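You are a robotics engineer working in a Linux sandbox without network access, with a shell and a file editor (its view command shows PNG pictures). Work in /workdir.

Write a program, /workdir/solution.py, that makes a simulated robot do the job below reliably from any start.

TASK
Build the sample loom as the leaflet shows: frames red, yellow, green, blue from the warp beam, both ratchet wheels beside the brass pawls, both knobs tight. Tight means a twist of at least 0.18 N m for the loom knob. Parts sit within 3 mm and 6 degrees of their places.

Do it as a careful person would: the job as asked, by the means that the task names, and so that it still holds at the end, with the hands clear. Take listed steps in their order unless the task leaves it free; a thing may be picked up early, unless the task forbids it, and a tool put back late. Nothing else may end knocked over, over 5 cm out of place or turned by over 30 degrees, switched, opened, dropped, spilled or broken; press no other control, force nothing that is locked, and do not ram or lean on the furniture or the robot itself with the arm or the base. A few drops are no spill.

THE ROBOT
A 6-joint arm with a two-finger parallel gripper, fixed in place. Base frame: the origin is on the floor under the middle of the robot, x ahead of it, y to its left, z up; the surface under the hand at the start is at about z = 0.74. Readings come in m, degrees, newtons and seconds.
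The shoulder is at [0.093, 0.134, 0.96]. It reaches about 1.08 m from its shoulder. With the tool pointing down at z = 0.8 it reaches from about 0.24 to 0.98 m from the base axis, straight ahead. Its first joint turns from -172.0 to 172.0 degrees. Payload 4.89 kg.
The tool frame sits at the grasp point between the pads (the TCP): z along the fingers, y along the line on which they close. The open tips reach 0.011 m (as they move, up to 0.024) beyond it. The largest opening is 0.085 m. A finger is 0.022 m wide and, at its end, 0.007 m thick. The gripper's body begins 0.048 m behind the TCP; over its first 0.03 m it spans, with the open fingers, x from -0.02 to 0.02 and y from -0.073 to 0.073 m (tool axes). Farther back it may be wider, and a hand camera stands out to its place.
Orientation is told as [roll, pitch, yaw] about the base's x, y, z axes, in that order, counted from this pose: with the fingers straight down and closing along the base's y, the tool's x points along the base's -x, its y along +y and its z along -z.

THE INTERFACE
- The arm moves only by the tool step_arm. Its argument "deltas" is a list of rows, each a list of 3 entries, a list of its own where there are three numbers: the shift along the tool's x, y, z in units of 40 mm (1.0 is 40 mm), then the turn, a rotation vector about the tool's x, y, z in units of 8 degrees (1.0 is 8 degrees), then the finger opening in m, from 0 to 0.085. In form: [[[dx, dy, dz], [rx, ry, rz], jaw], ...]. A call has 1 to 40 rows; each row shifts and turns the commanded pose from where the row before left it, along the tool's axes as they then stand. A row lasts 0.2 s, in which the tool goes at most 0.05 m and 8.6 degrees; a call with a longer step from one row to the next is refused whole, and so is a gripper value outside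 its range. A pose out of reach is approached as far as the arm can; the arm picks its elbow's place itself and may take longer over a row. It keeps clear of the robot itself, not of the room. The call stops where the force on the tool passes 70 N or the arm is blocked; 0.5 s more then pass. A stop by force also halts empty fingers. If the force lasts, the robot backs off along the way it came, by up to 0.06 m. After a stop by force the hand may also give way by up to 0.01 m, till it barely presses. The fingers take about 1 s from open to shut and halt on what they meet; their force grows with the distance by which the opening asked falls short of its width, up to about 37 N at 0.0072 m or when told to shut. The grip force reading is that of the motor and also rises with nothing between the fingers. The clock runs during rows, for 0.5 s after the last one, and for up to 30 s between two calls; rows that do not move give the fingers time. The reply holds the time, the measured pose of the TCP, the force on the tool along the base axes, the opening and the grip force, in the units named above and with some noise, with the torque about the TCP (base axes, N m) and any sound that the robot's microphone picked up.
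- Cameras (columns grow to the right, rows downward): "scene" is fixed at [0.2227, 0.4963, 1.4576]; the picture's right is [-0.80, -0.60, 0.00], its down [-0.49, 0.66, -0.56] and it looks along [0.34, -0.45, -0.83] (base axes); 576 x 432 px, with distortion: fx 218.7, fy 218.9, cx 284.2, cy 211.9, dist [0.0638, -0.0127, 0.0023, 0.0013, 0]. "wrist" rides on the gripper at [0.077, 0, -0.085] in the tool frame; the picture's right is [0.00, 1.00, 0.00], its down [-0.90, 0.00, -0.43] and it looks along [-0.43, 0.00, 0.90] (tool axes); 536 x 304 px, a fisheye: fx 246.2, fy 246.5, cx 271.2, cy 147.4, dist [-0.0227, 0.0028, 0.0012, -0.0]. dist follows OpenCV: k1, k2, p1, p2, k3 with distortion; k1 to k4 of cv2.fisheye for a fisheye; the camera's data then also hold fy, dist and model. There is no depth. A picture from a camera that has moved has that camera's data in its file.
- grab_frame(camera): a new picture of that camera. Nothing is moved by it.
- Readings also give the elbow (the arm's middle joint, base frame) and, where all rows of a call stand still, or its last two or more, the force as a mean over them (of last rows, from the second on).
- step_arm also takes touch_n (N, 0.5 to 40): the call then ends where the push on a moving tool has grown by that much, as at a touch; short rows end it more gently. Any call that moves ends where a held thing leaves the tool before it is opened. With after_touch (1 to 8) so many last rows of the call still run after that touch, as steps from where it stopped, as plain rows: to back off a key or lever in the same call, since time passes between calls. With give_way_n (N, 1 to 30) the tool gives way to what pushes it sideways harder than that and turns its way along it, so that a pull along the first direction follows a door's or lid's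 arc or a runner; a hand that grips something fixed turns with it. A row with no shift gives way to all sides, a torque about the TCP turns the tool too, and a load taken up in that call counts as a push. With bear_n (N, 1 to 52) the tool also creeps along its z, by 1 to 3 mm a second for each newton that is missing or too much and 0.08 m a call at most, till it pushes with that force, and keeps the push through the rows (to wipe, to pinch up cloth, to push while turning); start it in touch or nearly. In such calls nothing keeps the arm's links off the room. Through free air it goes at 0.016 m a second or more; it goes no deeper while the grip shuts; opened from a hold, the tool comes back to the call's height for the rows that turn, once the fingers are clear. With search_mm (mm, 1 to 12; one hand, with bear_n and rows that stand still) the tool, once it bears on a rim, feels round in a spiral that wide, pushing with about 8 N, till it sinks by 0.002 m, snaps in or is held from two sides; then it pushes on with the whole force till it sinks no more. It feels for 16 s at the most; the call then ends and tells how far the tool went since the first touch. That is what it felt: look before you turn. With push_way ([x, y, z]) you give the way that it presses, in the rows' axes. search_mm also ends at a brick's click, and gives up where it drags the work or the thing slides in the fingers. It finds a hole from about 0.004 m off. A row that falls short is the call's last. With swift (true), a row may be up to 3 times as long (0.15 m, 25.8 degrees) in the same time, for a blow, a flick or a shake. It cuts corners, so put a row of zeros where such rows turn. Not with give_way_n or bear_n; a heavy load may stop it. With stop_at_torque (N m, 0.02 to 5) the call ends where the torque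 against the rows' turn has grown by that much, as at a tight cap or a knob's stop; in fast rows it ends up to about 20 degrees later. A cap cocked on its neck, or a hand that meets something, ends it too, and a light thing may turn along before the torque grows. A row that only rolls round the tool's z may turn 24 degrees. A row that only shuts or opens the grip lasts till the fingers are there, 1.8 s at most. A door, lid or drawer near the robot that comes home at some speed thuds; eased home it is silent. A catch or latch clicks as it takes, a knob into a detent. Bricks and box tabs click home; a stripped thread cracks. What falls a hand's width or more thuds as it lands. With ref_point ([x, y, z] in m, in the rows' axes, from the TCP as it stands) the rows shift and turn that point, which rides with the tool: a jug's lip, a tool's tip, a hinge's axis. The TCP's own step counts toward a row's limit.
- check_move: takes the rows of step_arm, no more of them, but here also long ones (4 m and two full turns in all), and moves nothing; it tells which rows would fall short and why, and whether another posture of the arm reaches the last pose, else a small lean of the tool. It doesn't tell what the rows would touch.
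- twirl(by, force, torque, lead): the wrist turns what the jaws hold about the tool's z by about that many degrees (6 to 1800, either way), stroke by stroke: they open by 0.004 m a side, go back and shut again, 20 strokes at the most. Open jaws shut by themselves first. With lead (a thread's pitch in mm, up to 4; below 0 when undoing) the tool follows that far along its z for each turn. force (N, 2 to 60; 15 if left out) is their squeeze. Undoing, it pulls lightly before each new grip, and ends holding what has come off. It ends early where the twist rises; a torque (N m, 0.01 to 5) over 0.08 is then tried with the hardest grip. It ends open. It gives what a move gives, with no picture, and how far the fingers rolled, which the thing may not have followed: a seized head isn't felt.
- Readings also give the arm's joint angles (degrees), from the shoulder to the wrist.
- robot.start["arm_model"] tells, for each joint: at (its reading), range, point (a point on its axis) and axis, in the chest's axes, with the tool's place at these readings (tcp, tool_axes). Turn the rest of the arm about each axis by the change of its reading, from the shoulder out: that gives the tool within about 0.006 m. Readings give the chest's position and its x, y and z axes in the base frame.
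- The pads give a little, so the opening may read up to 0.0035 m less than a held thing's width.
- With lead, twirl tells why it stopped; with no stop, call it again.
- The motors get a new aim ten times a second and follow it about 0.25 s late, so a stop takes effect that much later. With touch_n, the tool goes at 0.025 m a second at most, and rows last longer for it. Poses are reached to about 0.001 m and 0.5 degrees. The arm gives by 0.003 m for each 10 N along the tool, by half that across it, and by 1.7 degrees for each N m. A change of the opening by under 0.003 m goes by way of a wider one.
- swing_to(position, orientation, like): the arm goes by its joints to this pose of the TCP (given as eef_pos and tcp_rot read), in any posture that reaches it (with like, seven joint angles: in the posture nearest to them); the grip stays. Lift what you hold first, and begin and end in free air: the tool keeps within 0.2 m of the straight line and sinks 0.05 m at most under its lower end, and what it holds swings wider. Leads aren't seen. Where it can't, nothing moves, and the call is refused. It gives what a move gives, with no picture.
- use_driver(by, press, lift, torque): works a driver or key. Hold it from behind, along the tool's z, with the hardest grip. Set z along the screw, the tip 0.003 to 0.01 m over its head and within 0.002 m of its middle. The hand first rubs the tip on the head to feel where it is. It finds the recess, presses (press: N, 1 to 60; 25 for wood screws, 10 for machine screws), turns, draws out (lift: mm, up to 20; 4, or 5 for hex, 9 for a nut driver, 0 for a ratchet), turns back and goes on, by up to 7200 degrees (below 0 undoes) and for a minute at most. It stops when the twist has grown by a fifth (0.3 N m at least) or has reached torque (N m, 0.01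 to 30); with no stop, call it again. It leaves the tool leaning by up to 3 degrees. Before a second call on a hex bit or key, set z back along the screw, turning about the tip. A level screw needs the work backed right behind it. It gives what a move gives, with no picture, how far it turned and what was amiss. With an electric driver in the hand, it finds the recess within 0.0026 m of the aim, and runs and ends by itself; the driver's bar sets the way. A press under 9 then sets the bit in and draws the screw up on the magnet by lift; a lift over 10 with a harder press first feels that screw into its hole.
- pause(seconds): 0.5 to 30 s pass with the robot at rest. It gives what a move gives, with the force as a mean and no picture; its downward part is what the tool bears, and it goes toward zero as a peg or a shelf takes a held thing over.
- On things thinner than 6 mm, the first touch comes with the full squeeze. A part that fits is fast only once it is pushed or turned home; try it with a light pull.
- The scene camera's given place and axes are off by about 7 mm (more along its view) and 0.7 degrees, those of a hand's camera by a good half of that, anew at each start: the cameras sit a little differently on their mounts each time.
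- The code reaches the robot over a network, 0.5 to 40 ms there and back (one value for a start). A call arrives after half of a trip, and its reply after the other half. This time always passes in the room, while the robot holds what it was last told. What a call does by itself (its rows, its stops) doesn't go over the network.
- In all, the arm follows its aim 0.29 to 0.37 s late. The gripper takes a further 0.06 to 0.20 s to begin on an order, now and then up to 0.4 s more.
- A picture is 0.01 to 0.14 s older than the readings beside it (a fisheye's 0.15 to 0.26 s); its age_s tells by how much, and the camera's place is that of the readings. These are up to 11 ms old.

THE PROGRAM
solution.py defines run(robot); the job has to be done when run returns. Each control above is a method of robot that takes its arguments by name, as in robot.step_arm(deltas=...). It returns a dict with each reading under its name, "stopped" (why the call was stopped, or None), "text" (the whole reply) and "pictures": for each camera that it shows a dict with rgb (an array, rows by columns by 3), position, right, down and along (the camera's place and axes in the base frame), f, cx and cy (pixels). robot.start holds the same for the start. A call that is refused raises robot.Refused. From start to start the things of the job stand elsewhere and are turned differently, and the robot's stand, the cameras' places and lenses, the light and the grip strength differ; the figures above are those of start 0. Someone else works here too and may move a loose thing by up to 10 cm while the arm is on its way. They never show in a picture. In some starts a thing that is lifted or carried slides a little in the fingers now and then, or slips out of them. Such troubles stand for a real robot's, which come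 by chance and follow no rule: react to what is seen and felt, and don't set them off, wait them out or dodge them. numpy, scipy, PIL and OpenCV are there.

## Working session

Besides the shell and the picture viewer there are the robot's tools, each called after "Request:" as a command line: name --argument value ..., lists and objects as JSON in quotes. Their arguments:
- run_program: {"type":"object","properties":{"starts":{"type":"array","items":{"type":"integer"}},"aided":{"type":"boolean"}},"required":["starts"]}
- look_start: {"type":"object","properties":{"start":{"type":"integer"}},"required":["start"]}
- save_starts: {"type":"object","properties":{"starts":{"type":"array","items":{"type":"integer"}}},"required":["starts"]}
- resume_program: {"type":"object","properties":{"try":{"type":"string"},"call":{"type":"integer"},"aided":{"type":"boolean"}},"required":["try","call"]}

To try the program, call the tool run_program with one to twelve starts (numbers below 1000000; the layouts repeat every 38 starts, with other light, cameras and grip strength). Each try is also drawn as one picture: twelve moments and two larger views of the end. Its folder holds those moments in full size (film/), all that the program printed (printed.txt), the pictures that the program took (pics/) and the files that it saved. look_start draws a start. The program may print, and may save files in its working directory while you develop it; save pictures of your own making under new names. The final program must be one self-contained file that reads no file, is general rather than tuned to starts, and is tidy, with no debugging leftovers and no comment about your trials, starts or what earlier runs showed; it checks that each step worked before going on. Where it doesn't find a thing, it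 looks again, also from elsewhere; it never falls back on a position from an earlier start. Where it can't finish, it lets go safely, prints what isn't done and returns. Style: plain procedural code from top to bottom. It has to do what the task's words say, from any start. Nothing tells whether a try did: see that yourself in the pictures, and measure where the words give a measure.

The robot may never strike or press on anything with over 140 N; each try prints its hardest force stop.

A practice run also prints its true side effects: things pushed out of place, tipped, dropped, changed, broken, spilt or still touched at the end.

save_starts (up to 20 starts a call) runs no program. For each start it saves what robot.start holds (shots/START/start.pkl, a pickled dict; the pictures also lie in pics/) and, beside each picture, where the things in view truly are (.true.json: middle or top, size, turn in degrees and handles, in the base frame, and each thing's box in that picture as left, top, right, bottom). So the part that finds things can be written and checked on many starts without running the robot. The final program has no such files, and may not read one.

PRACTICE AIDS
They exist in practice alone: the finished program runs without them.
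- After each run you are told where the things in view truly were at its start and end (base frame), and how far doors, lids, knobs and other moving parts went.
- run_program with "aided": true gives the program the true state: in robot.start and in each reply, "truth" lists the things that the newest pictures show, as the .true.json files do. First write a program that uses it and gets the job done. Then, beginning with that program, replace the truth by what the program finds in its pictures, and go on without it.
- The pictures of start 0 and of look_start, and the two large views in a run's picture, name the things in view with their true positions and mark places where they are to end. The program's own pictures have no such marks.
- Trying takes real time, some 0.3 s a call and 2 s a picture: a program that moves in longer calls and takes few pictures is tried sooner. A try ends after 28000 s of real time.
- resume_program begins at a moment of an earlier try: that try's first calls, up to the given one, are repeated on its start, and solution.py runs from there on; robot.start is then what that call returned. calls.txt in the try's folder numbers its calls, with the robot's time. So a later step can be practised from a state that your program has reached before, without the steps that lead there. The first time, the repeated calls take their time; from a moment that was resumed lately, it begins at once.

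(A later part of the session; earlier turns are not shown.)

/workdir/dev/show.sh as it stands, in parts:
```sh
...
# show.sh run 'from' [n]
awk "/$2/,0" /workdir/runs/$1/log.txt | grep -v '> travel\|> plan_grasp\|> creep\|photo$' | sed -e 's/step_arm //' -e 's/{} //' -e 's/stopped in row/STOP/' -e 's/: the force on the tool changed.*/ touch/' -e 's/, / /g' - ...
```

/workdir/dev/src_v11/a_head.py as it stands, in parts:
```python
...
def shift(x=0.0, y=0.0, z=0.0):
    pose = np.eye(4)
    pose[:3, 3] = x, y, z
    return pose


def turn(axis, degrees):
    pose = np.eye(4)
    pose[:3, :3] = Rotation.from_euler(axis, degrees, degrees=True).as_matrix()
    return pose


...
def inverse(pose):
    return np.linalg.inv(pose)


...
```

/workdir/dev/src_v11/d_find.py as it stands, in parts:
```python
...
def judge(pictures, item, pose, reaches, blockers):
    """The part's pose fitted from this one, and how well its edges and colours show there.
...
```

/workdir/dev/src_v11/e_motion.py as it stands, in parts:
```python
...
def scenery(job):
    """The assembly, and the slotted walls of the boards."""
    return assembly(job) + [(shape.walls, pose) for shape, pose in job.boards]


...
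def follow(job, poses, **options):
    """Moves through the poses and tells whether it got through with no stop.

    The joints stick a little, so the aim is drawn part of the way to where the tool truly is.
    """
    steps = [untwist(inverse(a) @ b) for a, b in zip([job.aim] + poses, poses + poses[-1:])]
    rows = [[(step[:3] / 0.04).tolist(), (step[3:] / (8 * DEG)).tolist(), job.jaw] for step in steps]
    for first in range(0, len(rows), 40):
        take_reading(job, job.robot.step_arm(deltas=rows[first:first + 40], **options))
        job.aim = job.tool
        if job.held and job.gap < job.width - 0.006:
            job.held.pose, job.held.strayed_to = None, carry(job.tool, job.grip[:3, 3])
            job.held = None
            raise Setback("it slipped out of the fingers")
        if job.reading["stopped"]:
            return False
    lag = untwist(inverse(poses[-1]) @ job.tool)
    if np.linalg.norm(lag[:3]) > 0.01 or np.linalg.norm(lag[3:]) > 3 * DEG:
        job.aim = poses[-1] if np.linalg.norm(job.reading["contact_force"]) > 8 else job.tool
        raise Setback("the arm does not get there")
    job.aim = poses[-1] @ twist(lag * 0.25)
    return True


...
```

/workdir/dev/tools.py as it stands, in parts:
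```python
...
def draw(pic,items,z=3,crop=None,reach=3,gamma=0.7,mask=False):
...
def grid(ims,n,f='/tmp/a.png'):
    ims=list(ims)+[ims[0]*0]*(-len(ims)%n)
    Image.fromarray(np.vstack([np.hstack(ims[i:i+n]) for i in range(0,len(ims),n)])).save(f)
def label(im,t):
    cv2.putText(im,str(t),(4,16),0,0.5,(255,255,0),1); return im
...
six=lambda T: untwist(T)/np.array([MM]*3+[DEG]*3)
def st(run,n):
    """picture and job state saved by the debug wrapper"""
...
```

Request:
run_program --starts '[29,1140,1143,1144,1145,1147,1149,1151,1153,1156,1157,1158]'

```text
start 29: the program ran to its end; ended at 1146 s after 466 calls; force stops 0; side effects: none; picture: runs/032_start29/film.png
truly, at the start (base frame, m): loom frame middle [0.549, -0.396, 0.808], turned 147.0 degrees; red heddle frame middle [0.763, -0.25, 0.793], turned -154.0 degrees; yellow heddle frame middle [0.882, -0.191, 0.793], turned -154.0 degrees; green heddle frame middle [0.724, -0.269, 0.793], turned -154.0 degrees; blue heddle frame middle [0.842, -0.211, 0.793], turned -154.0 degrees; reed middle [0.803, -0.23, 0.785], turned -154.0 degrees; warp beam middle [0.388, -0.576, 0.773], turned -141.0 degrees; take-up roller middle [0.204, -0.748, 0.761], turned -8.0 degrees; cross beam middle [0.75, -0.123, 0.758], turned -64.0 degrees; cross beam middle [0.723, -0.069, 0.758], turned -64.0 degrees; reed rail middle [0.445, -0.71, 0.748], turned -49.0 degrees; castle board middle [0.258, -0.667, 0.755], turned -150.0 degrees; loom knob middle [0.233, -0.441, 0.753], turned 48.0 degrees; loom knob middle [0.097, -0.62, 0.754], turned -58.0 degrees
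truly, at the end (base frame, m): loom frame middle [0.55, -0.396, 0.808], turned 147.0 degrees; red heddle frame middle [0.587, -0.423, 0.812], turned 147.0 degrees; yellow heddle frame middle [0.57, -0.412, 0.812], turned 147.0 degrees; green heddle frame middle [0.553, -0.4, 0.812], turned -33.0 degrees; blue heddle frame middle [0.536, -0.389, 0.812], turned 147.0 degrees; reed middle [0.496, -0.364, 0.804], turned 147.0 degrees; warp beam middle [0.634, -0.45, 0.785], turned 147.0 degrees; take-up roller middle [0.463, -0.342, 0.785], turned 147.0 degrees; cross beam middle [0.666, -0.473, 0.831], turned -33.0 degrees; cross beam middle [0.431, -0.322, 0.831], turned -33.0 degrees; reed rail middle [0.496, -0.364, 0.846], turned -33.0 degrees; castle board middle [0.561, -0.406, 0.864], turned -33.0 degrees; loom knob middle [0.601, -0.344, 0.879], turned -102.0 degrees; loom knob middle [0.521, -0.468, 0.879], turned 104.0 degrees
green heddle frame: it does not go in as it is held
The loom is built.

start 1140: the program ran to its end; ended at 1552 s after 587 calls; force stops 0; side effects: none; picture: runs/032_start1140/film.png
truly, at the start (base frame, m): loom frame middle [0.486, -0.298, 0.808], turned -73.0 degrees; red heddle frame middle [0.726, -0.153, 0.793], turned -127.0 degrees; yellow heddle frame middle [0.806, -0.048, 0.793], turned -127.0 degrees; green heddle frame middle [0.699, -0.188, 0.793], turned -127.0 degrees; blue heddle frame middle [0.779, -0.083, 0.793], turned -127.0 degrees; reed middle [0.752, -0.118, 0.785], turned -127.0 degrees; warp beam middle [0.36, -0.486, 0.773], turned -134.0 degrees; take-up roller middle [0.168, -0.559, 0.763], turned 88.0 degrees; cross beam middle [0.657, -0.045, 0.758], turned -37.0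 degrees; cross beam middle [0.609, -0.009, 0.758], turned -37.0 degrees; reed rail middle [0.262, -0.548, 0.757], turned 37.0 degrees; castle board middle [0.227, -0.685, 0.753], turned 41.0 degrees; loom knob middle [0.184, -0.326, 0.749], turned 16.0 degrees; loom knob middle [0.072, -0.455, 0.749], turned -55.0 degrees; shaft board middle [0.697, -0.076, 0.756], turned -127.0 degrees
truly, at the end (base frame, m): loom frame middle [0.486, -0.298, 0.808], turned -73.0 degrees; red heddle frame middle [0.474, -0.255, 0.812], turned -73.0 degrees; yellow heddle frame middle [0.48, -0.274, 0.812], turned -73.0 degrees; green heddle frame middle [0.486, -0.293, 0.812], turned -73.0 degrees; blue heddle frame middle [0.492, -0.312, 0.812], turned -73.0 degrees; reed middle [0.505, -0.358, 0.804], turned -73.0 degrees; warp beam middle [0.456, -0.203, 0.785], turned 107.0 degrees; take-up roller middle [0.514, -0.397, 0.785], turned 107.0 degrees; cross beam middle [0.446, -0.164, 0.831], turned -73.0 degrees; cross beam middle [0.528, -0.431, 0.831], turned -73.0 degrees; reed rail middle [0.506, -0.357, 0.846], turned 107.0 degrees; castle board middle [0.483, -0.284, 0.864], turned 107.0 degrees; loom knob middle [0.412, -0.305, 0.879], turned -137.0 degrees; loom knob middle [0.554, -0.262, 0.879], turned 96.0 degrees
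warp beam: it slipped out of the fingers
second knob: it slipped out of the fingers
second knob: it does not sit right
second knob: it is no longer where it was
The loom is built.

start 1143: the program ran to its end; ended at 1045 s after 413 calls; force stops 0; side effects: none; picture: runs/032_start1143/film.png
truly, at the start (base frame, m): loom frame middle [0.548, -0.308, 0.808], turned -34.0 degrees; red heddle frame middle [0.8, -0.141, 0.793], turned -135.0 degrees; yellow heddle frame middle [0.893, -0.048, 0.793], turned -135.0 degrees; green heddle frame middle [0.769, -0.172, 0.793], turned -135.0 degrees; blue heddle frame middle [0.862, -0.079, 0.793], turned -135.0 degrees; reed middle [0.831, -0.11, 0.785], turned -135.0 degrees; warp beam middle [0.449, -0.475, 0.773], turned -138.0 degrees; take-up roller middle [0.202, -0.62, 0.758], turned 172.0 degrees; cross beam middle [0.746, -0.025, 0.758], turned -45.0 degrees; cross beam middle [0.66, 0.072, 0.749], turned -39.0 degrees; reed rail middle [0.355, -0.562, 0.757], turned -138.0 degrees; castle board middle [0.305, -0.607, 0.755], turned -138.0 degrees; loom knob middle [0.267, -0.4, 0.758], turned 121.0 degrees; shaft board middle [0.781, -0.06, 0.756], turned -135.0 degrees
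truly, at the end (base frame, m): loom frame middle [0.548, -0.308, 0.808], turned -34.0 degrees; red heddle frame middle [0.512, -0.281, 0.812], turned -34.0 degrees; yellow heddle frame middle [0.528, -0.292, 0.812], turned 146.0 degrees; green heddle frame middle [0.544, -0.303, 0.812], turned 146.0 degrees; reed middle [0.602, -0.341, 0.804], turned 146.0 degrees; warp beam middle [0.465, -0.251, 0.785], turned -34.0 degrees; take-up roller middle [0.633, -0.366, 0.785], turned -34.0 degrees; cross beam middle [0.665, -0.385, 0.831], turned -34.0 degrees; cross beam middle [0.434, -0.227, 0.831], turned -34.0 degrees; reed rail middle [0.601, -0.341, 0.846], turned -34.0 degrees; castle board middle [0.536, -0.297, 0.864], turned -34.0 degrees; loom knob middle [0.495, -0.359, 0.879], turned -57.0 degrees; loom knob middle [0.578, -0.236, 0.879], turned -14.0 degrees; beam board middle [0.347, -0.508, 0.76], turned -138.0 degrees
red heddle frame: it does not go in as it is held
The loom is built.

start 1144: the program ran to its end; ended at 1063 s after 426 calls; force stops 0; side effects: none; picture: runs/032_start1144/film.png
truly, at the start (base frame, m): loom frame middle [0.566, -0.363, 0.808], turned -57.0 degrees; red heddle frame middle [0.81, -0.222, 0.793], turned -135.0 degrees; yellow heddle frame middle [0.904, -0.129, 0.793], turned -135.0 degrees; green heddle frame middle [0.779, -0.253, 0.793], turned -135.0 degrees; blue heddle frame middle [0.872, -0.16, 0.793], turned -135.0 degrees; reed middle [0.841, -0.191, 0.785], turned -135.0 degrees; warp beam middle [0.452, -0.555, 0.773], turned -139.0 degrees; take-up roller middle [0.238, -0.728, 0.767], turned -60.0 degrees; cross beam middle [0.757, -0.106, 0.758], turned -45.0 degrees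; cross beam middle [0.699, -0.051, 0.758], turned -69.0 degrees; reed rail middle [0.357, -0.641, 0.757], turned -139.0 degrees; castle board middle [0.306, -0.685, 0.755], turned -139.0 degrees; loom knob middle [0.261, -0.432, 0.754], turned 36.0 degrees; loom knob middle [0.208, -0.608, 0.758], turned -162.0 degrees; beam board middle [0.35, -0.588, 0.76], turned -139.0 degrees; loom leaflet middle [0.799, -0.634, 0.873], turned -134.0 degrees
truly, at the end (base frame, m): loom frame middle [0.565, -0.362, 0.808], turned -57.0 degrees; red heddle frame middle [0.542, -0.323, 0.812], turned 123.0 degrees; yellow heddle frame middle [0.553, -0.34, 0.812], turned 123.0 degrees; green heddle frame middle [0.565, -0.356, 0.812], turned 123.0 degrees; blue heddle frame middle [0.575, -0.374, 0.812], turned 123.0 degrees; reed middle [0.601, -0.413, 0.804], turned 123.0 degrees; warp beam middle [0.511, -0.279, 0.785], turned -57.0 degrees; take-up roller middle [0.622, -0.448, 0.785], turned -57.0 degrees; cross beam middle [0.491, -0.244, 0.831], turned -57.0 degrees; cross beam middle [0.643, -0.478, 0.831], turned -57.0 degrees; reed rail middle [0.601, -0.415, 0.846], turned -57.0 degrees; castle board middle [0.56, -0.348, 0.864], turned -57.0 degrees; loom knob middle [0.497, -0.388, 0.879], turned -95.0 degrees; loom knob middle [0.621, -0.308, 0.879], turned -34.0 degrees
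reed: it slipped out of the fingers
The loom is built.

start 1145: the program ran to its end; ended at 1025 s after 410 calls; force stops 0; side effects: none; picture: runs/032_start1145/film.png
truly, at the start (base frame, m): loom frame middle [0.535, -0.399, 0.808], turned 15.0 degrees; red heddle frame middle [0.764, -0.247, 0.793], turned -135.0 degrees; yellow heddle frame middle [0.858, -0.153, 0.793], turned -135.0 degrees; green heddle frame middle [0.733, -0.278, 0.793], turned -135.0 degrees; blue heddle frame middle [0.827, -0.185, 0.793], turned -135.0 degrees; reed middle [0.795, -0.216, 0.785], turned -135.0 degrees; warp beam middle [0.387, -0.579, 0.773], turned -134.0 degrees; take-up roller middle [0.228, -0.771, 0.769], turned -145.0 degrees; cross beam middle [0.711, -0.131, 0.758], turned -45.0 degrees; cross beam middle [0.641, -0.07, 0.758], turned 103.0 degrees; reed rail middle [0.3, -0.673, 0.757], turned -134.0 degrees; castle board middle [0.178, -0.771, 0.752], turned 150.0 degrees; loom knob middle [0.272, -0.513, 0.758], turned -143.0 degrees; loom knob middle [0.085, -0.602, 0.752], turned 160.0 degrees; beam board middle [0.288, -0.62, 0.76], turned -134.0 degrees
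truly, at the end (base frame, m): loom frame middle [0.535, -0.399, 0.808], turned 15.0 degrees; red heddle frame middle [0.492, -0.408, 0.812], turned -165.0 degrees; yellow heddle frame middle [0.511, -0.404, 0.812], turned -165.0 degrees; blue heddle frame middle [0.549, -0.393, 0.812], turned -165.0 degrees; reed middle [0.595, -0.38, 0.804], turned -165.0 degrees; warp beam middle [0.438, -0.425, 0.785], turned 15.0 degrees; take-up roller middle [0.635, -0.374, 0.785], turned 15.0 degrees; cross beam middle [0.4, -0.433, 0.831], turned 15.0 degrees; cross beam middle [0.67, -0.362, 0.831], turned 15.0 degrees; reed rail middle [0.596, -0.382, 0.846], turned -165.0 degrees; castle board middle [0.52, -0.401, 0.864], turned -166.0 degrees; loom knob middle [0.501, -0.329, 0.879], turned 59.0 degrees; loom knob middle [0.539, -0.473, 0.879], turned -80.0 degrees
The loom is built.

start 1147: the program ran to its end; ended at 958 s after 370 calls; force stops 0; side effects: none; picture: runs/032_start1147/film.png
truly, at the start (base frame, m): loom frame middle [0.57, -0.456, 0.808], turned -19.0 degrees; red heddle frame middle [0.764, -0.317, 0.793], turned -135.0 degrees; yellow heddle frame middle [0.858, -0.224, 0.793], turned -135.0 degrees; green heddle frame middle [0.733, -0.349, 0.793], turned -135.0 degrees; blue heddle frame middle [0.827, -0.255, 0.793], turned -135.0 degrees; reed middle [0.795, -0.286, 0.785], turned -135.0 degrees; warp beam middle [0.423, -0.646, 0.773], turned -134.0 degrees; take-up roller middle [0.188, -0.766, 0.761], turned -13.0 degrees; cross beam middle [0.711, -0.202, 0.758], turned -45.0 degrees; cross beam middle [0.668, -0.159, 0.758], turned -45.0 degrees; reed rail middle [0.274, -0.655, 0.757], turned 56.0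 degrees; castle board middle [0.289, -0.789, 0.755], turned -134.0 degrees; loom knob middle [0.201, -0.535, 0.749], turned -171.0 degrees; loom knob middle [0.111, -0.621, 0.749], turned 160.0 degrees; beam board middle [0.324, -0.687, 0.76], turned -134.0 degrees
truly, at the end (base frame, m): loom frame middle [0.568, -0.455, 0.808], turned -19.0 degrees; red heddle frame middle [0.526, -0.438, 0.812], turned 161.0 degrees; yellow heddle frame middle [0.545, -0.445, 0.812], turned 161.0 degrees; green heddle frame middle [0.564, -0.452, 0.812], turned 160.0 degrees; blue heddle frame middle [0.583, -0.459, 0.812], turned 161.0 degrees; reed middle [0.628, -0.474, 0.804], turned 161.0 degrees; warp beam middle [0.475, -0.422, 0.785], turned -19.0 degrees; take-up roller middle [0.665, -0.49, 0.785], turned -19.0 degrees; cross beam middle [0.436, -0.406, 0.831], turned -19.0 degrees; cross beam middle [0.701, -0.5, 0.831], turned -19.0 degrees; reed rail middle [0.628, -0.475, 0.846], turned 161.0 degrees; castle board middle [0.554, -0.449, 0.864], turned -19.0 degrees; loom knob middle [0.53, -0.518, 0.879], turned -20.0 degrees; loom knob middle [0.579, -0.378, 0.879], turned 61.0 degrees
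The loom is built.

start 1149: the program ran to its end; ended at 1361 s after 554 calls; force stops 0; side effects: none; picture: runs/032_start1149/film.png
truly, at the start (base frame, m): loom frame middle [0.504, -0.361, 0.808], turned 117.0 degrees; red heddle frame middle [0.747, -0.174, 0.793], turned -130.0 degrees; yellow heddle frame middle [0.832, -0.074, 0.793], turned -130.0 degrees; green heddle frame middle [0.718, -0.208, 0.793], turned -130.0 degrees; blue heddle frame middle [0.804, -0.107, 0.793], turned -130.0 degrees; reed middle [0.775, -0.141, 0.785], turned -130.0 degrees; warp beam middle [0.393, -0.509, 0.773], turned -135.0 degrees; take-up roller middle [0.297, -0.574, 0.763], turned 71.0 degrees; cross beam middle [0.684, -0.063, 0.758], turned -40.0 degrees; cross beam middle [0.624, -0.049, 0.758], turned -52.0 degrees; reed rail middle [0.098, -0.67, 0.748], turned -130.0 degrees; castle board middle [0.228, -0.661, 0.755], turned 48.0 degrees; loom knob middle [0.219, -0.427, 0.758], turned 109.0 degrees; loom knob middle [0.119, -0.534, 0.758], turned 135.0 degrees; shaft board middle [0.722, -0.095, 0.756], turned -130.0 degrees
truly, at the end (base frame, m): loom frame middle [0.504, -0.361, 0.808], turned 117.0 degrees; red heddle frame middle [0.523, -0.402, 0.812], turned 117.0 degrees; yellow heddle frame middle [0.513, -0.384, 0.812], turned 117.0 degrees; green heddle frame middle [0.503, -0.367, 0.812], turned 117.0 degrees; blue heddle frame middle [0.494, -0.349, 0.812], turned 117.0 degrees; reed middle [0.474, -0.306, 0.804], turned 117.0 degrees; warp beam middle [0.549, -0.45, 0.785], turned 117.0 degrees; take-up roller middle [0.459, -0.269, 0.785], turned 117.0 degrees; cross beam middle [0.565, -0.486, 0.831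], turned -63.0 degrees; cross beam middle [0.439, -0.237, 0.831], turned -63.0 degrees; reed rail middle [0.474, -0.306, 0.846], turned -63.0 degrees; castle board middle [0.509, -0.375, 0.864], turned 117.0 degrees; loom knob middle [0.443, -0.409, 0.879], turned 32.0 degrees; loom knob middle [0.575, -0.342, 0.879], turned -29.0 degrees; beam board middle [0.294, -0.548, 0.76], turned -135.0 degrees
blue heddle frame: it slipped out of the fingers
back cross beam: it slipped out of the fingers
The loom is built.

start 1151: the program ran to its end; ended at 1006 s after 404 calls; force stops 0; side effects: none; picture: runs/032_start1151/film.png
truly, at the start (base frame, m): loom frame middle [0.462, -0.469, 0.808], turned 28.0 degrees; red heddle frame middle [0.715, -0.335, 0.793], turned -133.0 degrees; yellow heddle frame middle [0.806, -0.238, 0.793], turned -133.0 degrees; green heddle frame middle [0.685, -0.367, 0.793], turned -133.0 degrees; blue heddle frame middle [0.775, -0.27, 0.793], turned -133.0 degrees; reed middle [0.745, -0.303, 0.785], turned -133.0 degrees; warp beam middle [0.351, -0.682, 0.773], turned -132.0 degrees; take-up roller middle [0.201, -0.919, 0.754], turned 42.0 degrees; cross beam middle [0.658, -0.221, 0.758], turned -43.0 degrees; cross beam middle [0.614, -0.18, 0.758], turned -43.0 degrees; reed rail middle [0.317, -0.882, 0.757], turned -153.0 degrees; castle board middle [0.081, -0.752, 0.754], turned 55.0 degrees; loom knob middle [0.187, -0.578, 0.758], turned -31.0 degrees; loom knob middle [0.186, -0.697, 0.758], turned -38.0 degrees; shaft board middle [0.694, -0.255, 0.756], turned -133.0 degrees
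truly, at the end (base frame, m): loom frame middle [0.462, -0.469, 0.808], turned 28.0 degrees; red heddle frame middle [0.421, -0.489, 0.812], turned -152.0 degrees; green heddle frame middle [0.456, -0.47, 0.812], turned -152.0 degrees; blue heddle frame middle [0.474, -0.46, 0.812], turned -152.0 degrees; reed middle [0.517, -0.437, 0.804], turned -152.0 degrees; warp beam middle [0.374, -0.516, 0.785], turned 28.0 degrees; take-up roller middle [0.551, -0.419, 0.785], turned 28.0 degrees; cross beam middle [0.338, -0.533, 0.831], turned -152.0 degrees; cross beam middle [0.585, -0.401, 0.831], turned 28.0 degrees; reed rail middle [0.516, -0.437, 0.846], turned -152.0 degrees; castle board middle [0.447, -0.474, 0.864], turned 28.0 degrees; loom knob middle [0.483, -0.539, 0.879], turned 135.0 degrees; loom knob middle [0.412, -0.409, 0.879], turned 150.0 degrees
warp beam: it slipped out of the fingers
The loom is built.

start 1153: the program ran to its end; ended at 1332 s after 659 calls; force stops 0; side effects: none; picture: runs/032_start1153/film.png
truly, at the start (base frame, m): loom frame middle [0.546, -0.271, 0.808], turned 76.0 degrees; red heddle frame middle [0.748, -0.084, 0.793], turned -134.0 degrees; yellow heddle frame middle [0.84, 0.011, 0.793], turned -134.0 degrees; green heddle frame middle [0.718, -0.116, 0.793], turned -134.0 degrees; blue heddle frame middle [0.809, -0.021, 0.793], turned -134.0 degrees; reed middle [0.779, -0.053, 0.785], turned -134.0 degrees; warp beam middle [0.4, -0.454, 0.773], turned -136.0 degrees; take-up roller middle [0.266, -0.681, 0.757], turned -152.0 degrees; cross beam middle [0.692, 0.03, 0.758], turned -44.0 degrees; cross beam middle [0.649, 0.072, 0.758], turned -44.0 degrees; reed rail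 middle [0.31, -0.545, 0.757], turned -136.0 degrees; castle board middle [0.188, -0.63, 0.746], turned -148.0 degrees; loom knob middle [0.244, -0.323, 0.751], turned 56.0 degrees; loom knob middle [0.262, -0.261, 0.749], turned 172.0 degrees; beam board middle [0.3, -0.492, 0.76], turned -136.0 degrees
truly, at the end (base frame, m): loom frame middle [0.546, -0.271, 0.808], turned 76.0 degrees; red heddle frame middle [0.533, -0.315, 0.812], turned -104.0 degrees; yellow heddle frame middle [0.538, -0.295, 0.812], turned -104.0 degrees; blue heddle frame middle [0.548, -0.255, 0.812], turned -104.0 degrees; reed middle [0.559, -0.209, 0.804], turned -104.0 degrees; warp beam middle [0.521, -0.368, 0.785], turned 76.0 degrees; take-up roller middle [0.572, -0.172, 0.785], turned 76.0 degrees; cross beam middle [0.51, -0.406, 0.831], turned -104.0 degrees; cross beam middle [0.578, -0.136, 0.831], turned -104.0 degrees; reed rail middle [0.56, -0.21, 0.846], turned -104.0 degrees; castle board middle [0.549, -0.268, 0.874], turned -104.0 degrees; loom knob middle [0.244, -0.323, 0.751], turned 56.0 degrees; loom knob middle [0.262, -0.261, 0.749], turned 172.0 degrees
castle board: it slipped out of the fingers
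castle board: it is no longer where it was
castle board: a finger met something
castle board: it is no longer where it was
castle board: a finger met something
castle board: a finger met something
castle board: it is no longer where it was
castle board: it is no longer where it was
castle board: a finger met something
castle board: it is no longer where it was
castle board: it is no longer where it was
castle board: the fingers did not shut on it as planned
castle board: it is no longer where it was
castle board: it is not to be found
Stopped: the castle board could not be put in.
Not done: castle board, first knob, second knob.

start 1156: the program ran to its end; ended at 1083 s after 443 calls; force stops 0; side effects: none; picture: runs/032_start1156/film.png
truly, at the start (base frame, m): loom frame middle [0.439, -0.642, 0.808], turned 116.0 degrees; red heddle frame middle [0.672, -0.445, 0.793], turned -138.0 degrees; yellow heddle frame middle [0.771, -0.357, 0.793], turned -138.0 degrees; green heddle frame middle [0.639, -0.474, 0.793], turned -138.0 degrees; blue heddle frame middle [0.738, -0.386, 0.793], turned -138.0 degrees; reed middle [0.705, -0.416, 0.785], turned -138.0 degrees; warp beam middle [0.299, -0.777, 0.773], turned -132.0 degrees; take-up roller middle [0.107, -0.979, 0.768], turned -39.0 degrees; cross beam middle [0.625, -0.326, 0.758], turned -48.0 degrees; cross beam middle [0.585, -0.281, 0.758], turned -48.0 degrees; reed rail middle [0.215, -0.874, 0.757], turned -132.0 degrees; castle board middle [0.17, -0.982, 0.754], turned -160.0 degrees; loom knob middle [0.104, -0.722, 0.758], turned -94.0 degrees; loom knob middle [0.056, -0.77, 0.758], turned -72.0 degrees; beam board middle [0.202, -0.821, 0.76], turned -132.0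 degrees
truly, at the end (base frame, m): loom frame middle [0.439, -0.642, 0.808], turned 116.0 degrees; red heddle frame middle [0.457, -0.683, 0.812], turned 116.0 degrees; yellow heddle frame middle [0.449, -0.665, 0.812], turned 116.0 degrees; green heddle frame middle [0.439, -0.647, 0.812], turned 116.0 degrees; blue heddle frame middle [0.431, -0.629, 0.812], turned 116.0 degrees; reed middle [0.411, -0.586, 0.804], turned 116.0 degrees; warp beam middle [0.484, -0.732, 0.785], turned 116.0 degrees; take-up roller middle [0.39, -0.552, 0.785], turned -64.0 degrees; cross beam middle [0.5, -0.767, 0.831], turned -64.0 degrees; cross beam middle [0.375, -0.517, 0.831], turned -64.0 degrees; reed rail middle [0.409, -0.587, 0.846], turned -63.0 degrees; castle board middle [0.445, -0.657, 0.864], turned -64.0 degrees; loom knob middle [0.378, -0.689, 0.879], turned -16.0 degrees; loom knob middle [0.511, -0.623, 0.879], turned 127.0 degrees
back cross beam: it is no longer where it was
back cross beam: a finger met something
back cross beam: a finger met something
back cross beam: a finger met something
back cross beam: a finger met something
The loom is built.

start 1157: the program ran to its end; ended at 931 s after 358 calls; force stops 0; side effects: none; picture: runs/032_start1157/film.png
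truly, at the start (base frame, m): loom frame middle [0.546, -0.22, 0.808], turned 117.0 degrees; red heddle frame middle [0.754, -0.094, 0.793], turned -137.0 degrees; yellow heddle frame middle [0.85, -0.004, 0.793], turned -137.0 degrees; green heddle frame middle [0.722, -0.124, 0.793], turned -137.0 degrees; blue heddle frame middle [0.818, -0.034, 0.793], turned -137.0 degrees; reed middle [0.786, -0.064, 0.785], turned -137.0 degrees; warp beam middle [0.401, -0.355, 0.761], turned 41.0 degrees; take-up roller middle [0.343, -0.519, 0.773], turned -135.0 degrees; cross beam middle [0.704, 0.023, 0.758], turned -47.0 degrees; cross beam middle [0.663, 0.067, 0.758], turned -47.0 degrees; reed rail middle [0.303, -0.561, 0.757], turned -135.0 degrees; castle board middle [0.154, -0.623, 0.752], turned 94.0 degrees; loom knob middle [0.312, -0.244, 0.749], turned -112.0 degrees; loom knob middle [0.202, -0.435, 0.758], turned 3.0 degrees; loom leaflet middle [0.792, -0.482, 0.873], turned -135.0 degrees; shaft board middle [0.738, -0.013, 0.756], turned -137.0 degrees
truly, at the end (base frame, m): loom frame middle [0.546, -0.219, 0.808], turned 117.0 degrees; green heddle frame middle [0.547, -0.224, 0.812], turned 117.0 degrees; blue heddle frame middle [0.538, -0.207, 0.812], turned 118.0 degrees; reed middle [0.515, -0.165, 0.804], turned 118.0 degrees; warp beam middle [0.592, -0.308, 0.785], turned 118.0 degrees; take-up roller middle [0.5, -0.128, 0.785], turned 117.0 degrees; cross beam middle [0.609, -0.344, 0.831], turned -62.0 degrees; cross beam middle [0.48, -0.096, 0.831], turned -62.0 degrees; reed rail middle [0.515, -0.164, 0.846], turned -63.0 degrees; castle board middle [0.551, -0.233, 0.864], turned 118.0 degrees; loom knob middle [0.617,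 -0.199, 0.879], turned 69.0 degrees; loom knob middle [0.485, -0.268, 0.879], turned -69.0 degrees
The loom is built.

start 1158: the program ran to its end; ended at 936 s after 347 calls; force stops 0; side effects: none; picture: runs/032_start1158/film.png
truly, at the start (base frame, m): loom frame middle [0.512, -0.445, 0.808], turned -125.0 degrees; red heddle frame middle [0.73, -0.291, 0.793], turned -137.0 degrees; yellow heddle frame middle [0.827, -0.202, 0.793], turned -137.0 degrees; green heddle frame middle [0.697, -0.321, 0.793], turned -137.0 degrees; blue heddle frame middle [0.794, -0.232, 0.793], turned -137.0 degrees; reed middle [0.762, -0.261, 0.785], turned -137.0 degrees; warp beam middle [0.358, -0.615, 0.773], turned -135.0 degrees; take-up roller middle [0.042, -0.866, 0.754], turned -174.0 degrees; cross beam middle [0.681, -0.173, 0.758], turned -47.0 degrees; cross beam middle [0.605, -0.132, 0.758], turned 167.0 degrees; reed rail middle [0.269, -0.707, 0.757], turned -135.0 degrees; castle board middle [0.194, -0.856, 0.746], turned -159.0 degrees; loom knob middle [0.215, -0.567, 0.758], turned -19.0 degrees; loom knob middle [0.097, -0.722, 0.749], turned 80.0 degrees; beam board middle [0.258, -0.654, 0.76], turned -135.0 degrees
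truly, at the end (base frame, m): loom frame middle [0.512, -0.445, 0.808], turned -125.0 degrees; red heddle frame middle [0.538, -0.409, 0.812], turned -125.0 degrees; yellow heddle frame middle [0.528, -0.426, 0.812], turned -125.0 degrees; green heddle frame middle [0.517, -0.442, 0.812], turned -125.0 degrees; blue heddle frame middle [0.506, -0.458, 0.812], turned -125.0 degrees; reed middle [0.477, -0.497, 0.804], turned -125.0 degrees; warp beam middle [0.569, -0.362, 0.785], turned -125.0 degrees; take-up roller middle [0.453, -0.53, 0.785], turned 55.0 degrees; cross beam middle [0.434, -0.561, 0.831], turned -125.0 degrees; cross beam middle [0.593, -0.332, 0.831], turned 55.0 degrees; reed rail middle [0.478, -0.497, 0.846], turned -125.0 degrees; castle board middle [0.522, -0.433, 0.864], turned -125.0 degrees; loom knob middle [0.461, -0.391, 0.879], turned 131.0 degrees; loom knob middle [0.583, -0.476, 0.879], turned -110.0 degrees
The loom is built.
```

```bash
cd /workdir; grep -n "slipped" runs/032_start1153/log.txt | head -3; awk '/> pick_up castle board/,0' runs/032_start1153/log.txt | grep -v "judge 1\|> travel\|> plan_grasp\|^ *< \|truth d\|rows [0-9]* {} " | sed -e 's/step_arm //' -e 's/, / /g' -e 's/  */ /g' -e 's/ T \[[^]]*\]//' -e 's/: the force on the tool changed.*//' | cut -c1-150 | awk '/judge 2/{n++; if(n>2) next} !/judge 2/{n=0} {print}' | head -120; cat dev/v.py
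```

```text
676:  !! Setback travel it slipped out of the fingers
677: !! Setback put_in it slipped out of the fingers
> pick_up castle board
 > take_hold castle board
 settled [ 1.08 0.46 -0.8 -0.1 0.05 -0.11]
 #283 photo
 #284 rows 12 {'touch_n': 3.5} t 508.2 p [ 183.3 -622.9 764.3] r [0.1 0.0 -57.5] F [-0.6 0.0 0.1] gap 70.5 0.0 
 #286 photo
 grip q 0.97 [-8.91 -0.37 19.36 0.04 -0.15 0.02] 
 #287 rows 7 {'touch_n': 10} t 512.4 p [ 183.6 -621.7 794.5] r [0.1 0.0 -57.5] F [1.4 -0.2 -1.4] gap 49.9 27.7 
> put_in castle board
 !! Setback travel it slipped out of the fingers
 !! Setback put_in it slipped out of the fingers
> locate castle board
 > look_around castle board
 #291 photo
 #293 photo
 #295 photo
 tumbled q 0.39 [ 635.68 -476.77 804.48] yaw 133.90 tilt 46.2 
 tumbled q 0.39 [ 540.63 -287.37 870.58] yaw 163.64 tilt 90.0 
 tumbled q 0.34 [ 633.13 -468.06 797.06] yaw 130.87 tilt 98.1 
 grasp [ 44.52 -0. 20.06 37.42 0. 176.07] open 70 direct True turns 0
 #297 photo
 #299 photo
 judge 2 q 0.04 [ 634.25 -474.89 801.31] yaw 130.46 tilt 44.5 
 judge 2 q 0.04 [ 635.29 -476.08 804.44] yaw 130.51 tilt 44.0 
 tumbled q 0.38 [ 770.08 -394.73 813.54] yaw -152.64 tilt 91.9 
 tumbled q 0.35 [ 643.97 -489.96 819.62] yaw -71.10 tilt 100.3 
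 tumbled q 0.31 [ 646.14 -481.2 863.05] yaw 104.67 tilt 100.3 
 grasp [-88.03 0. 25.35 -49.61 0. 173.03] open 32 direct False turns 2
 #301 photo
 #303 photo
 judge 2 q 0.50 [ 540.63 -289.39 862.22] yaw 164.03 tilt 80.5 
 judge 2 q 0.48 [ 545.52 -275.19 880. ] yaw 163.97 tilt 1.2 
 tumbled q 0.40 [ 542.07 -287.53 871.61] yaw 165.41 tilt 85.6 
 tumbled q 0.37 [ 604.48 -508.07 790.81] yaw -104.77 tilt 105.0 
 tumbled q 0.34 [ 543.54 -283.9 878.93] yaw 163.62 tilt 81.6 
 > survey
 #305 photo
 #307 photo
 #309 photo
 #311 photo
 #313 photo
 #315 photo
 #317 photo
 > survey_the_back
 #319 photo
 #321 photo
 #323 photo
 > sort_out
 castle board [ 540.65 -289.18 862.22] yaw 164.03 tilt 80.0
 first knob [ 262.79 -261.79 747.97] yaw 65.91 tilt 0.0
 second knob [ 243.71 -323.21 749.51] yaw 133.39 tilt 0.0
 grasp [ 88.03 0. 25.35 49.61 -0. 173.03] open 32 direct False turns 2
> pick_up castle board
 > take_hold castle board
 settled [-0.45 -0.68 2.27 0.07 -0.01 -0.16]
 #326 photo
 !! Setback take_hold it is no longer where it was
 !! Setback pick_up it is no longer where it was
> locate castle board
 grasp [88.03 0. 25.35 0. 32. 0. ] open 32 direct False turns 2
 #330 photo
 #332 photo
 judge 2 q 0.36 [ 537.97 -292.01 858.57] yaw 163.70 tilt 90.0 
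 judge 2 q 0.35 [ 535.33 -280.29 872.71] yaw 171.79 tilt 10.2 
 tumbled q 0.47 [ 543.12 -287.21 868.69] yaw 163.99 tilt 90.0 
 tumbled q 0.47 [ 539.85 -286.92 878.23] yaw 166.00 tilt 5.6 
 tumbled q 0.37 [ 590.04 -486.9 802.88] yaw 113.74 tilt 94.3 
 grasp [88.03 -0. 25.35 -0. 32. 0. ] open 32 direct False turns 2
> pick_up castle board
 > take_hold castle board
 settled [-0.07 -0.09 -0.23 -0.14 0.28 -0.09]
 #335 photo
 #336 rows 12 {'touch_n': 3.5} t 618.8 p [ 452. -262.1 903.6] r [0.1 33.2 164.1] F [0.0 -0.1 0.0] gap 31.5 0.1 stopped in row 9
 #337 rows 6 {'touch_n': 3.5} t 619.9 p [ 452.2 -261.9 902.6] r [0.1 33.2 164.0] F [0.1 -0.2 -1.1] gap 31.9 0.1 stopped in row 3
 !! Setback take_hold a finger met something
 !! Setback pick_up a finger met something
> locate castle board
 grasp [-88.03 0. 25.35 0. -32. 0. ] open 32 direct False turns 2
 #341 photo
 #343 photo
 judge 2 q 0.47 [ 528.52 -289.79 857.04] yaw 163.81 tilt 90.0 
 judge 2 q 0.22 [ 531.61 -273.3 859.88] yaw 163.35 tilt 2.6 
 tumbled q 0.29 [ 546.54 -288.13 869.79] yaw 163.86 tilt 90.0 
 tumbled q 0.28 [500.2 -19.68 871.51] yaw -84.06 tilt 20.4 
 tumbled q 0.25 [514.75 -28.51 886.74] yaw -87.42 tilt 11.6 
 grasp [-8. 0. 29.09 0. -0. 0. ] open 32 direct False turns 2
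> pick_up castle board
 > take_hold castle board
 settled [ 0.22 -0.24 0.18 -0.1 -0.12 -0.08]
 #347 photo
 !! Setback take_hold it is no longer where it was
 !! Setback pick_up it is no longer where it was
> locate castle board
 grasp [ 8. 0. 29.09 0. 0. 180. ] open 32 direct False turns 2
 #351 photo
 #353 photo
 judge 2 q 0.35 [ 542.07 -293.32 859.48] yaw 163.81 tilt 90.0 
 judge 2 q 0.26 [ 542.7 -286.55 844.22] yaw 165.71 tilt 7.0 
 tumbled q 0.42 [ 652.32 -312.37 833.94] yaw -24.11 tilt 55.0 
 tumbled q 0.36 [ 545.92 -287.64 849.27] yaw 166.40 tilt 2.6 
 tumbled q 0.34 [ 544.39 -285.94 876.75] yaw 163.80 tilt 86.5 
 grasp [ 8. -0. 29.09 0. 0. 180. ] open 32 direct False turns 2
> pick_up castle board
 > take_hold castle board
 settled [-0.05 -0.81 0.09 0.09 0.08 0.08]
 #355 photo
 #356 rows 12 {'touch_n': 3.5} t 664.6 p [ 533.4 -292.7 906.4] r [4.2 -1.0 -16.3] F [-0.1 0.9 0.6] gap 32.9 0.1 stopped in row 7
 #357 rows 7 {'touch_n': 3.5} t 665.7 p [ 533.6 -291.9 906.1] r [4.2 -1.0 -16.3] F [0.9 1.3 1.0] gap 32.9 0.3 stopped in row 3
 !! Setback take_hold a finger met something
 !! Setback pick_up a finger met something
> locate castle board
 grasp [-20. -0. 29.09 0. -0. -0. ] open 32 direct False turns 2
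 #361 photo
 #363 photo
 judge 2 q 0.38 [ 540.43 -290.77 861.46] yaw 165.78 tilt 78.4 
 judge 2 q 0.25 [ 545.32 -287.43 854.08] yaw 164.42 tilt 9.3 
 tumbled q 0.41 [ 603.25 -514.19 787.57] yaw 89.20 tilt 87.1 
 tumbled q 0.32 [ 543.19 -287.8 869.63] yaw 163.41 tilt 90.0 
 tumbled q 0.28 [ 609.13 -578.96 786.13] yaw 101.78 tilt 90.7 
 grasp None
exec(open('/workdir/dev/tools.py').read())
run=sys.argv[1]; ims=[]
for n in sys.argv[3:]:
    pic,job=st(run,int(n)); ims.append(label(draw(pic,[],z=1),n))
grid(ims,int(sys.argv[2]))
```

View /workdir/runs/032_start1153/film.png

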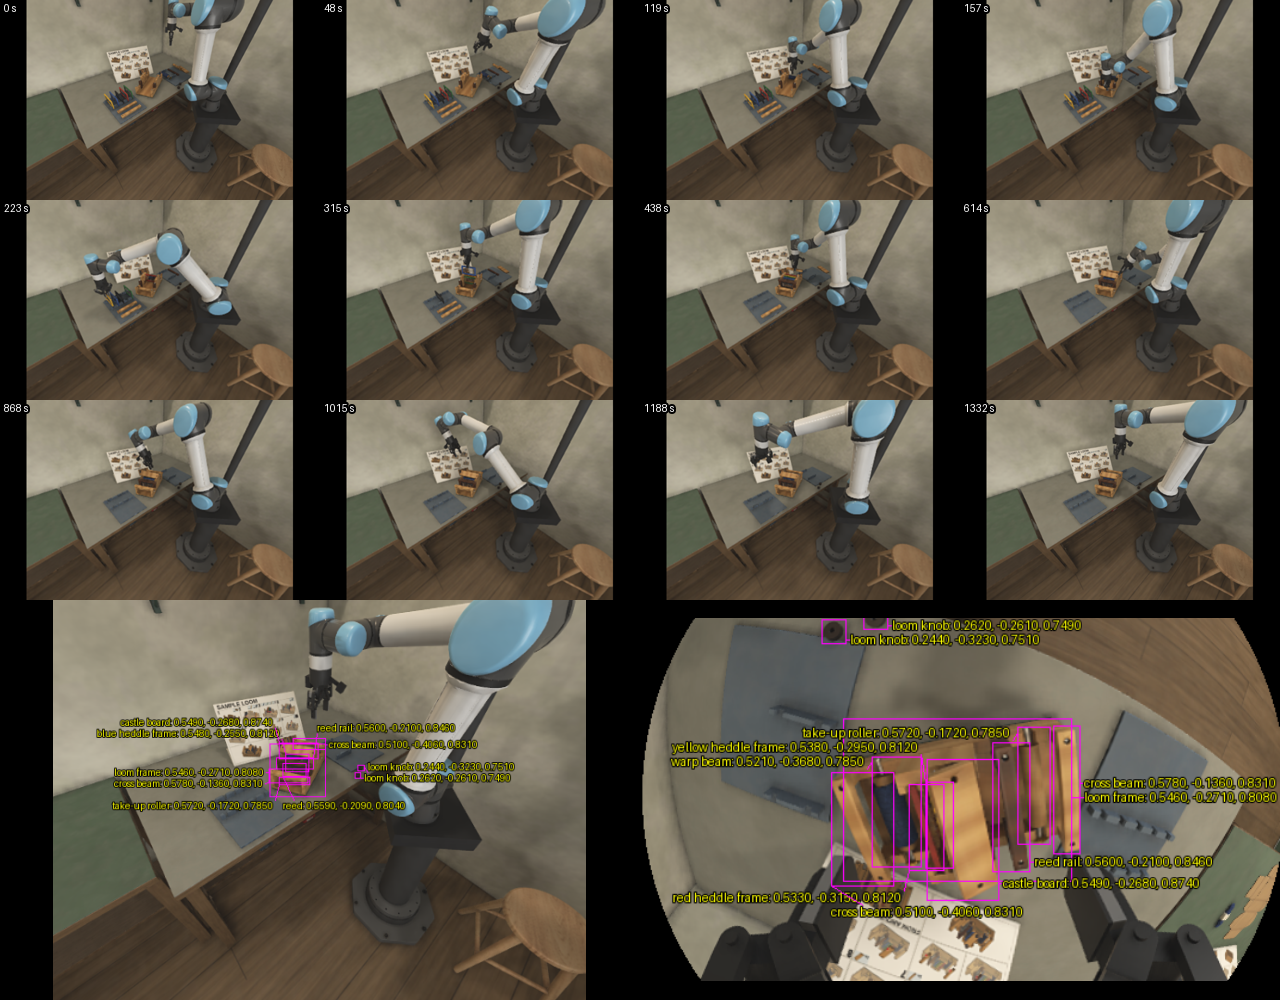

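```bash
cd /workdir; export OMP_NUM_THREADS=1; cat > dev/t1153.py <<'E'
exec(open('/workdir/dev/tools.py').read())
run='032_start1153'; ims=[]
for ns in ((291,293,295),(301,303),(330,332),(351,353)):
    ps=[st(run,n) for n in ns]; job=ps[-1][1]; pics=[p for p,_ in ps]; it=job.by['castle board']; place=job.loom@it.place
    t=time.time()
    res=sorted([judge(pics,it,place@shift(0,y,0.012)@turn('x',r),(12,8,5,3,2),scenery(job))+(y,r) for y in (-0.018,0,0.018) for r in (-25,0,25)],key=lambda r:-r[1])
    print(ns,f'{(time.time()-t)/9:.2f}s each')
    for p,q,y,r in res[:6]: print(f'  {q:.2f}',six(inverse(place)@p),y,r)
    ims+=[label(draw(p,[(it.shape,res[0][0])],z=2,crop=(440,400)),n) for p,n in zip(pics,ns)]
grid(ims,3)
E
python3 dev/t1153.py
```

```text
(291, 293, 295) 0.15s each
  0.85 [ -0.98 -10.82  13.61  31.66   0.22  -2.15] -0.018 0
  0.85 [ -0.97 -10.82  13.61  31.67   0.22  -2.15] -0.018 25
  0.59 [ -1.18 -10.32  12.21  27.79   0.52  -2.04] 0 25
  0.40 [  1.01 -15.86  18.84 -24.93   1.08  -1.65] -0.018 -25
  0.30 [  1.41   0.09  13.05 -33.55   1.21  -1.49] 0 -25
  0.29 [-3.08 -4.45  8.47  0.07 -4.28  1.88] 0 0
(301, 303) 0.09s each
  0.71 [ -1.28 -10.9   13.36  31.78   0.47  -2.18] -0.018 25
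  0.49 [ -4.33 -12.12  22.83 -15.45   1.86  -1.44] -0.018 -25
  0.41 [  0.74 -11.2   15.38  18.1   -3.87  -2.94] 0 25
  0.40 [  2.21 -10.07  11.42   2.53  -3.27  -3.49] 0 0
  0.36 [ -3.5  -13.75  21.87  -0.05   8.48   1.04] -0.018 0
  0.31 [ -1.99  -9.06  20.19 -24.99  -2.45  -4.29] 0 -25
(330, 332) 0.09s each
  0.81 [ -0.94 -11.88  11.92  30.68   0.39  -1.97] -0.018 25
  0.63 [ -0.87 -12.97  14.    25.69   0.69  -2.2 ] -0.018 0
  0.53 [  2.33 -12.33  26.42 -27.72   1.33  -1.73] -0.018 -25
  0.49 [ 0.02  1.21 14.42 -5.18 -1.82  0.15] 0 0
  0.45 [ -0.28   1.27  12.62 -26.36  -2.1   -0.29] 0 -25
  0.30 [-1.18  0.99 18.13 16.12  7.29 -1.11] 0 25
(351, 353) 0.11s each
  0.81 [ -3.35 -11.62  12.93  31.43   0.43  -2.1 ] -0.018 25
  0.48 [ -3.36 -11.98  13.67   0.01   1.03  -1.91] -0.018 0
  0.46 [ -3.36 -11.99  13.75   0.01   1.14  -1.88] -0.018 -25
  0.34 [-3.01 -7.17  4.77 -0.19  4.43  1.6 ] 0 0
  0.32 [-3.16 -5.3   9.33 28.57  4.28  2.14] 0 25
  0.20 [ -3.33  -2.43   4.31 -30.91   4.99   1.9 ] 0 -25
```

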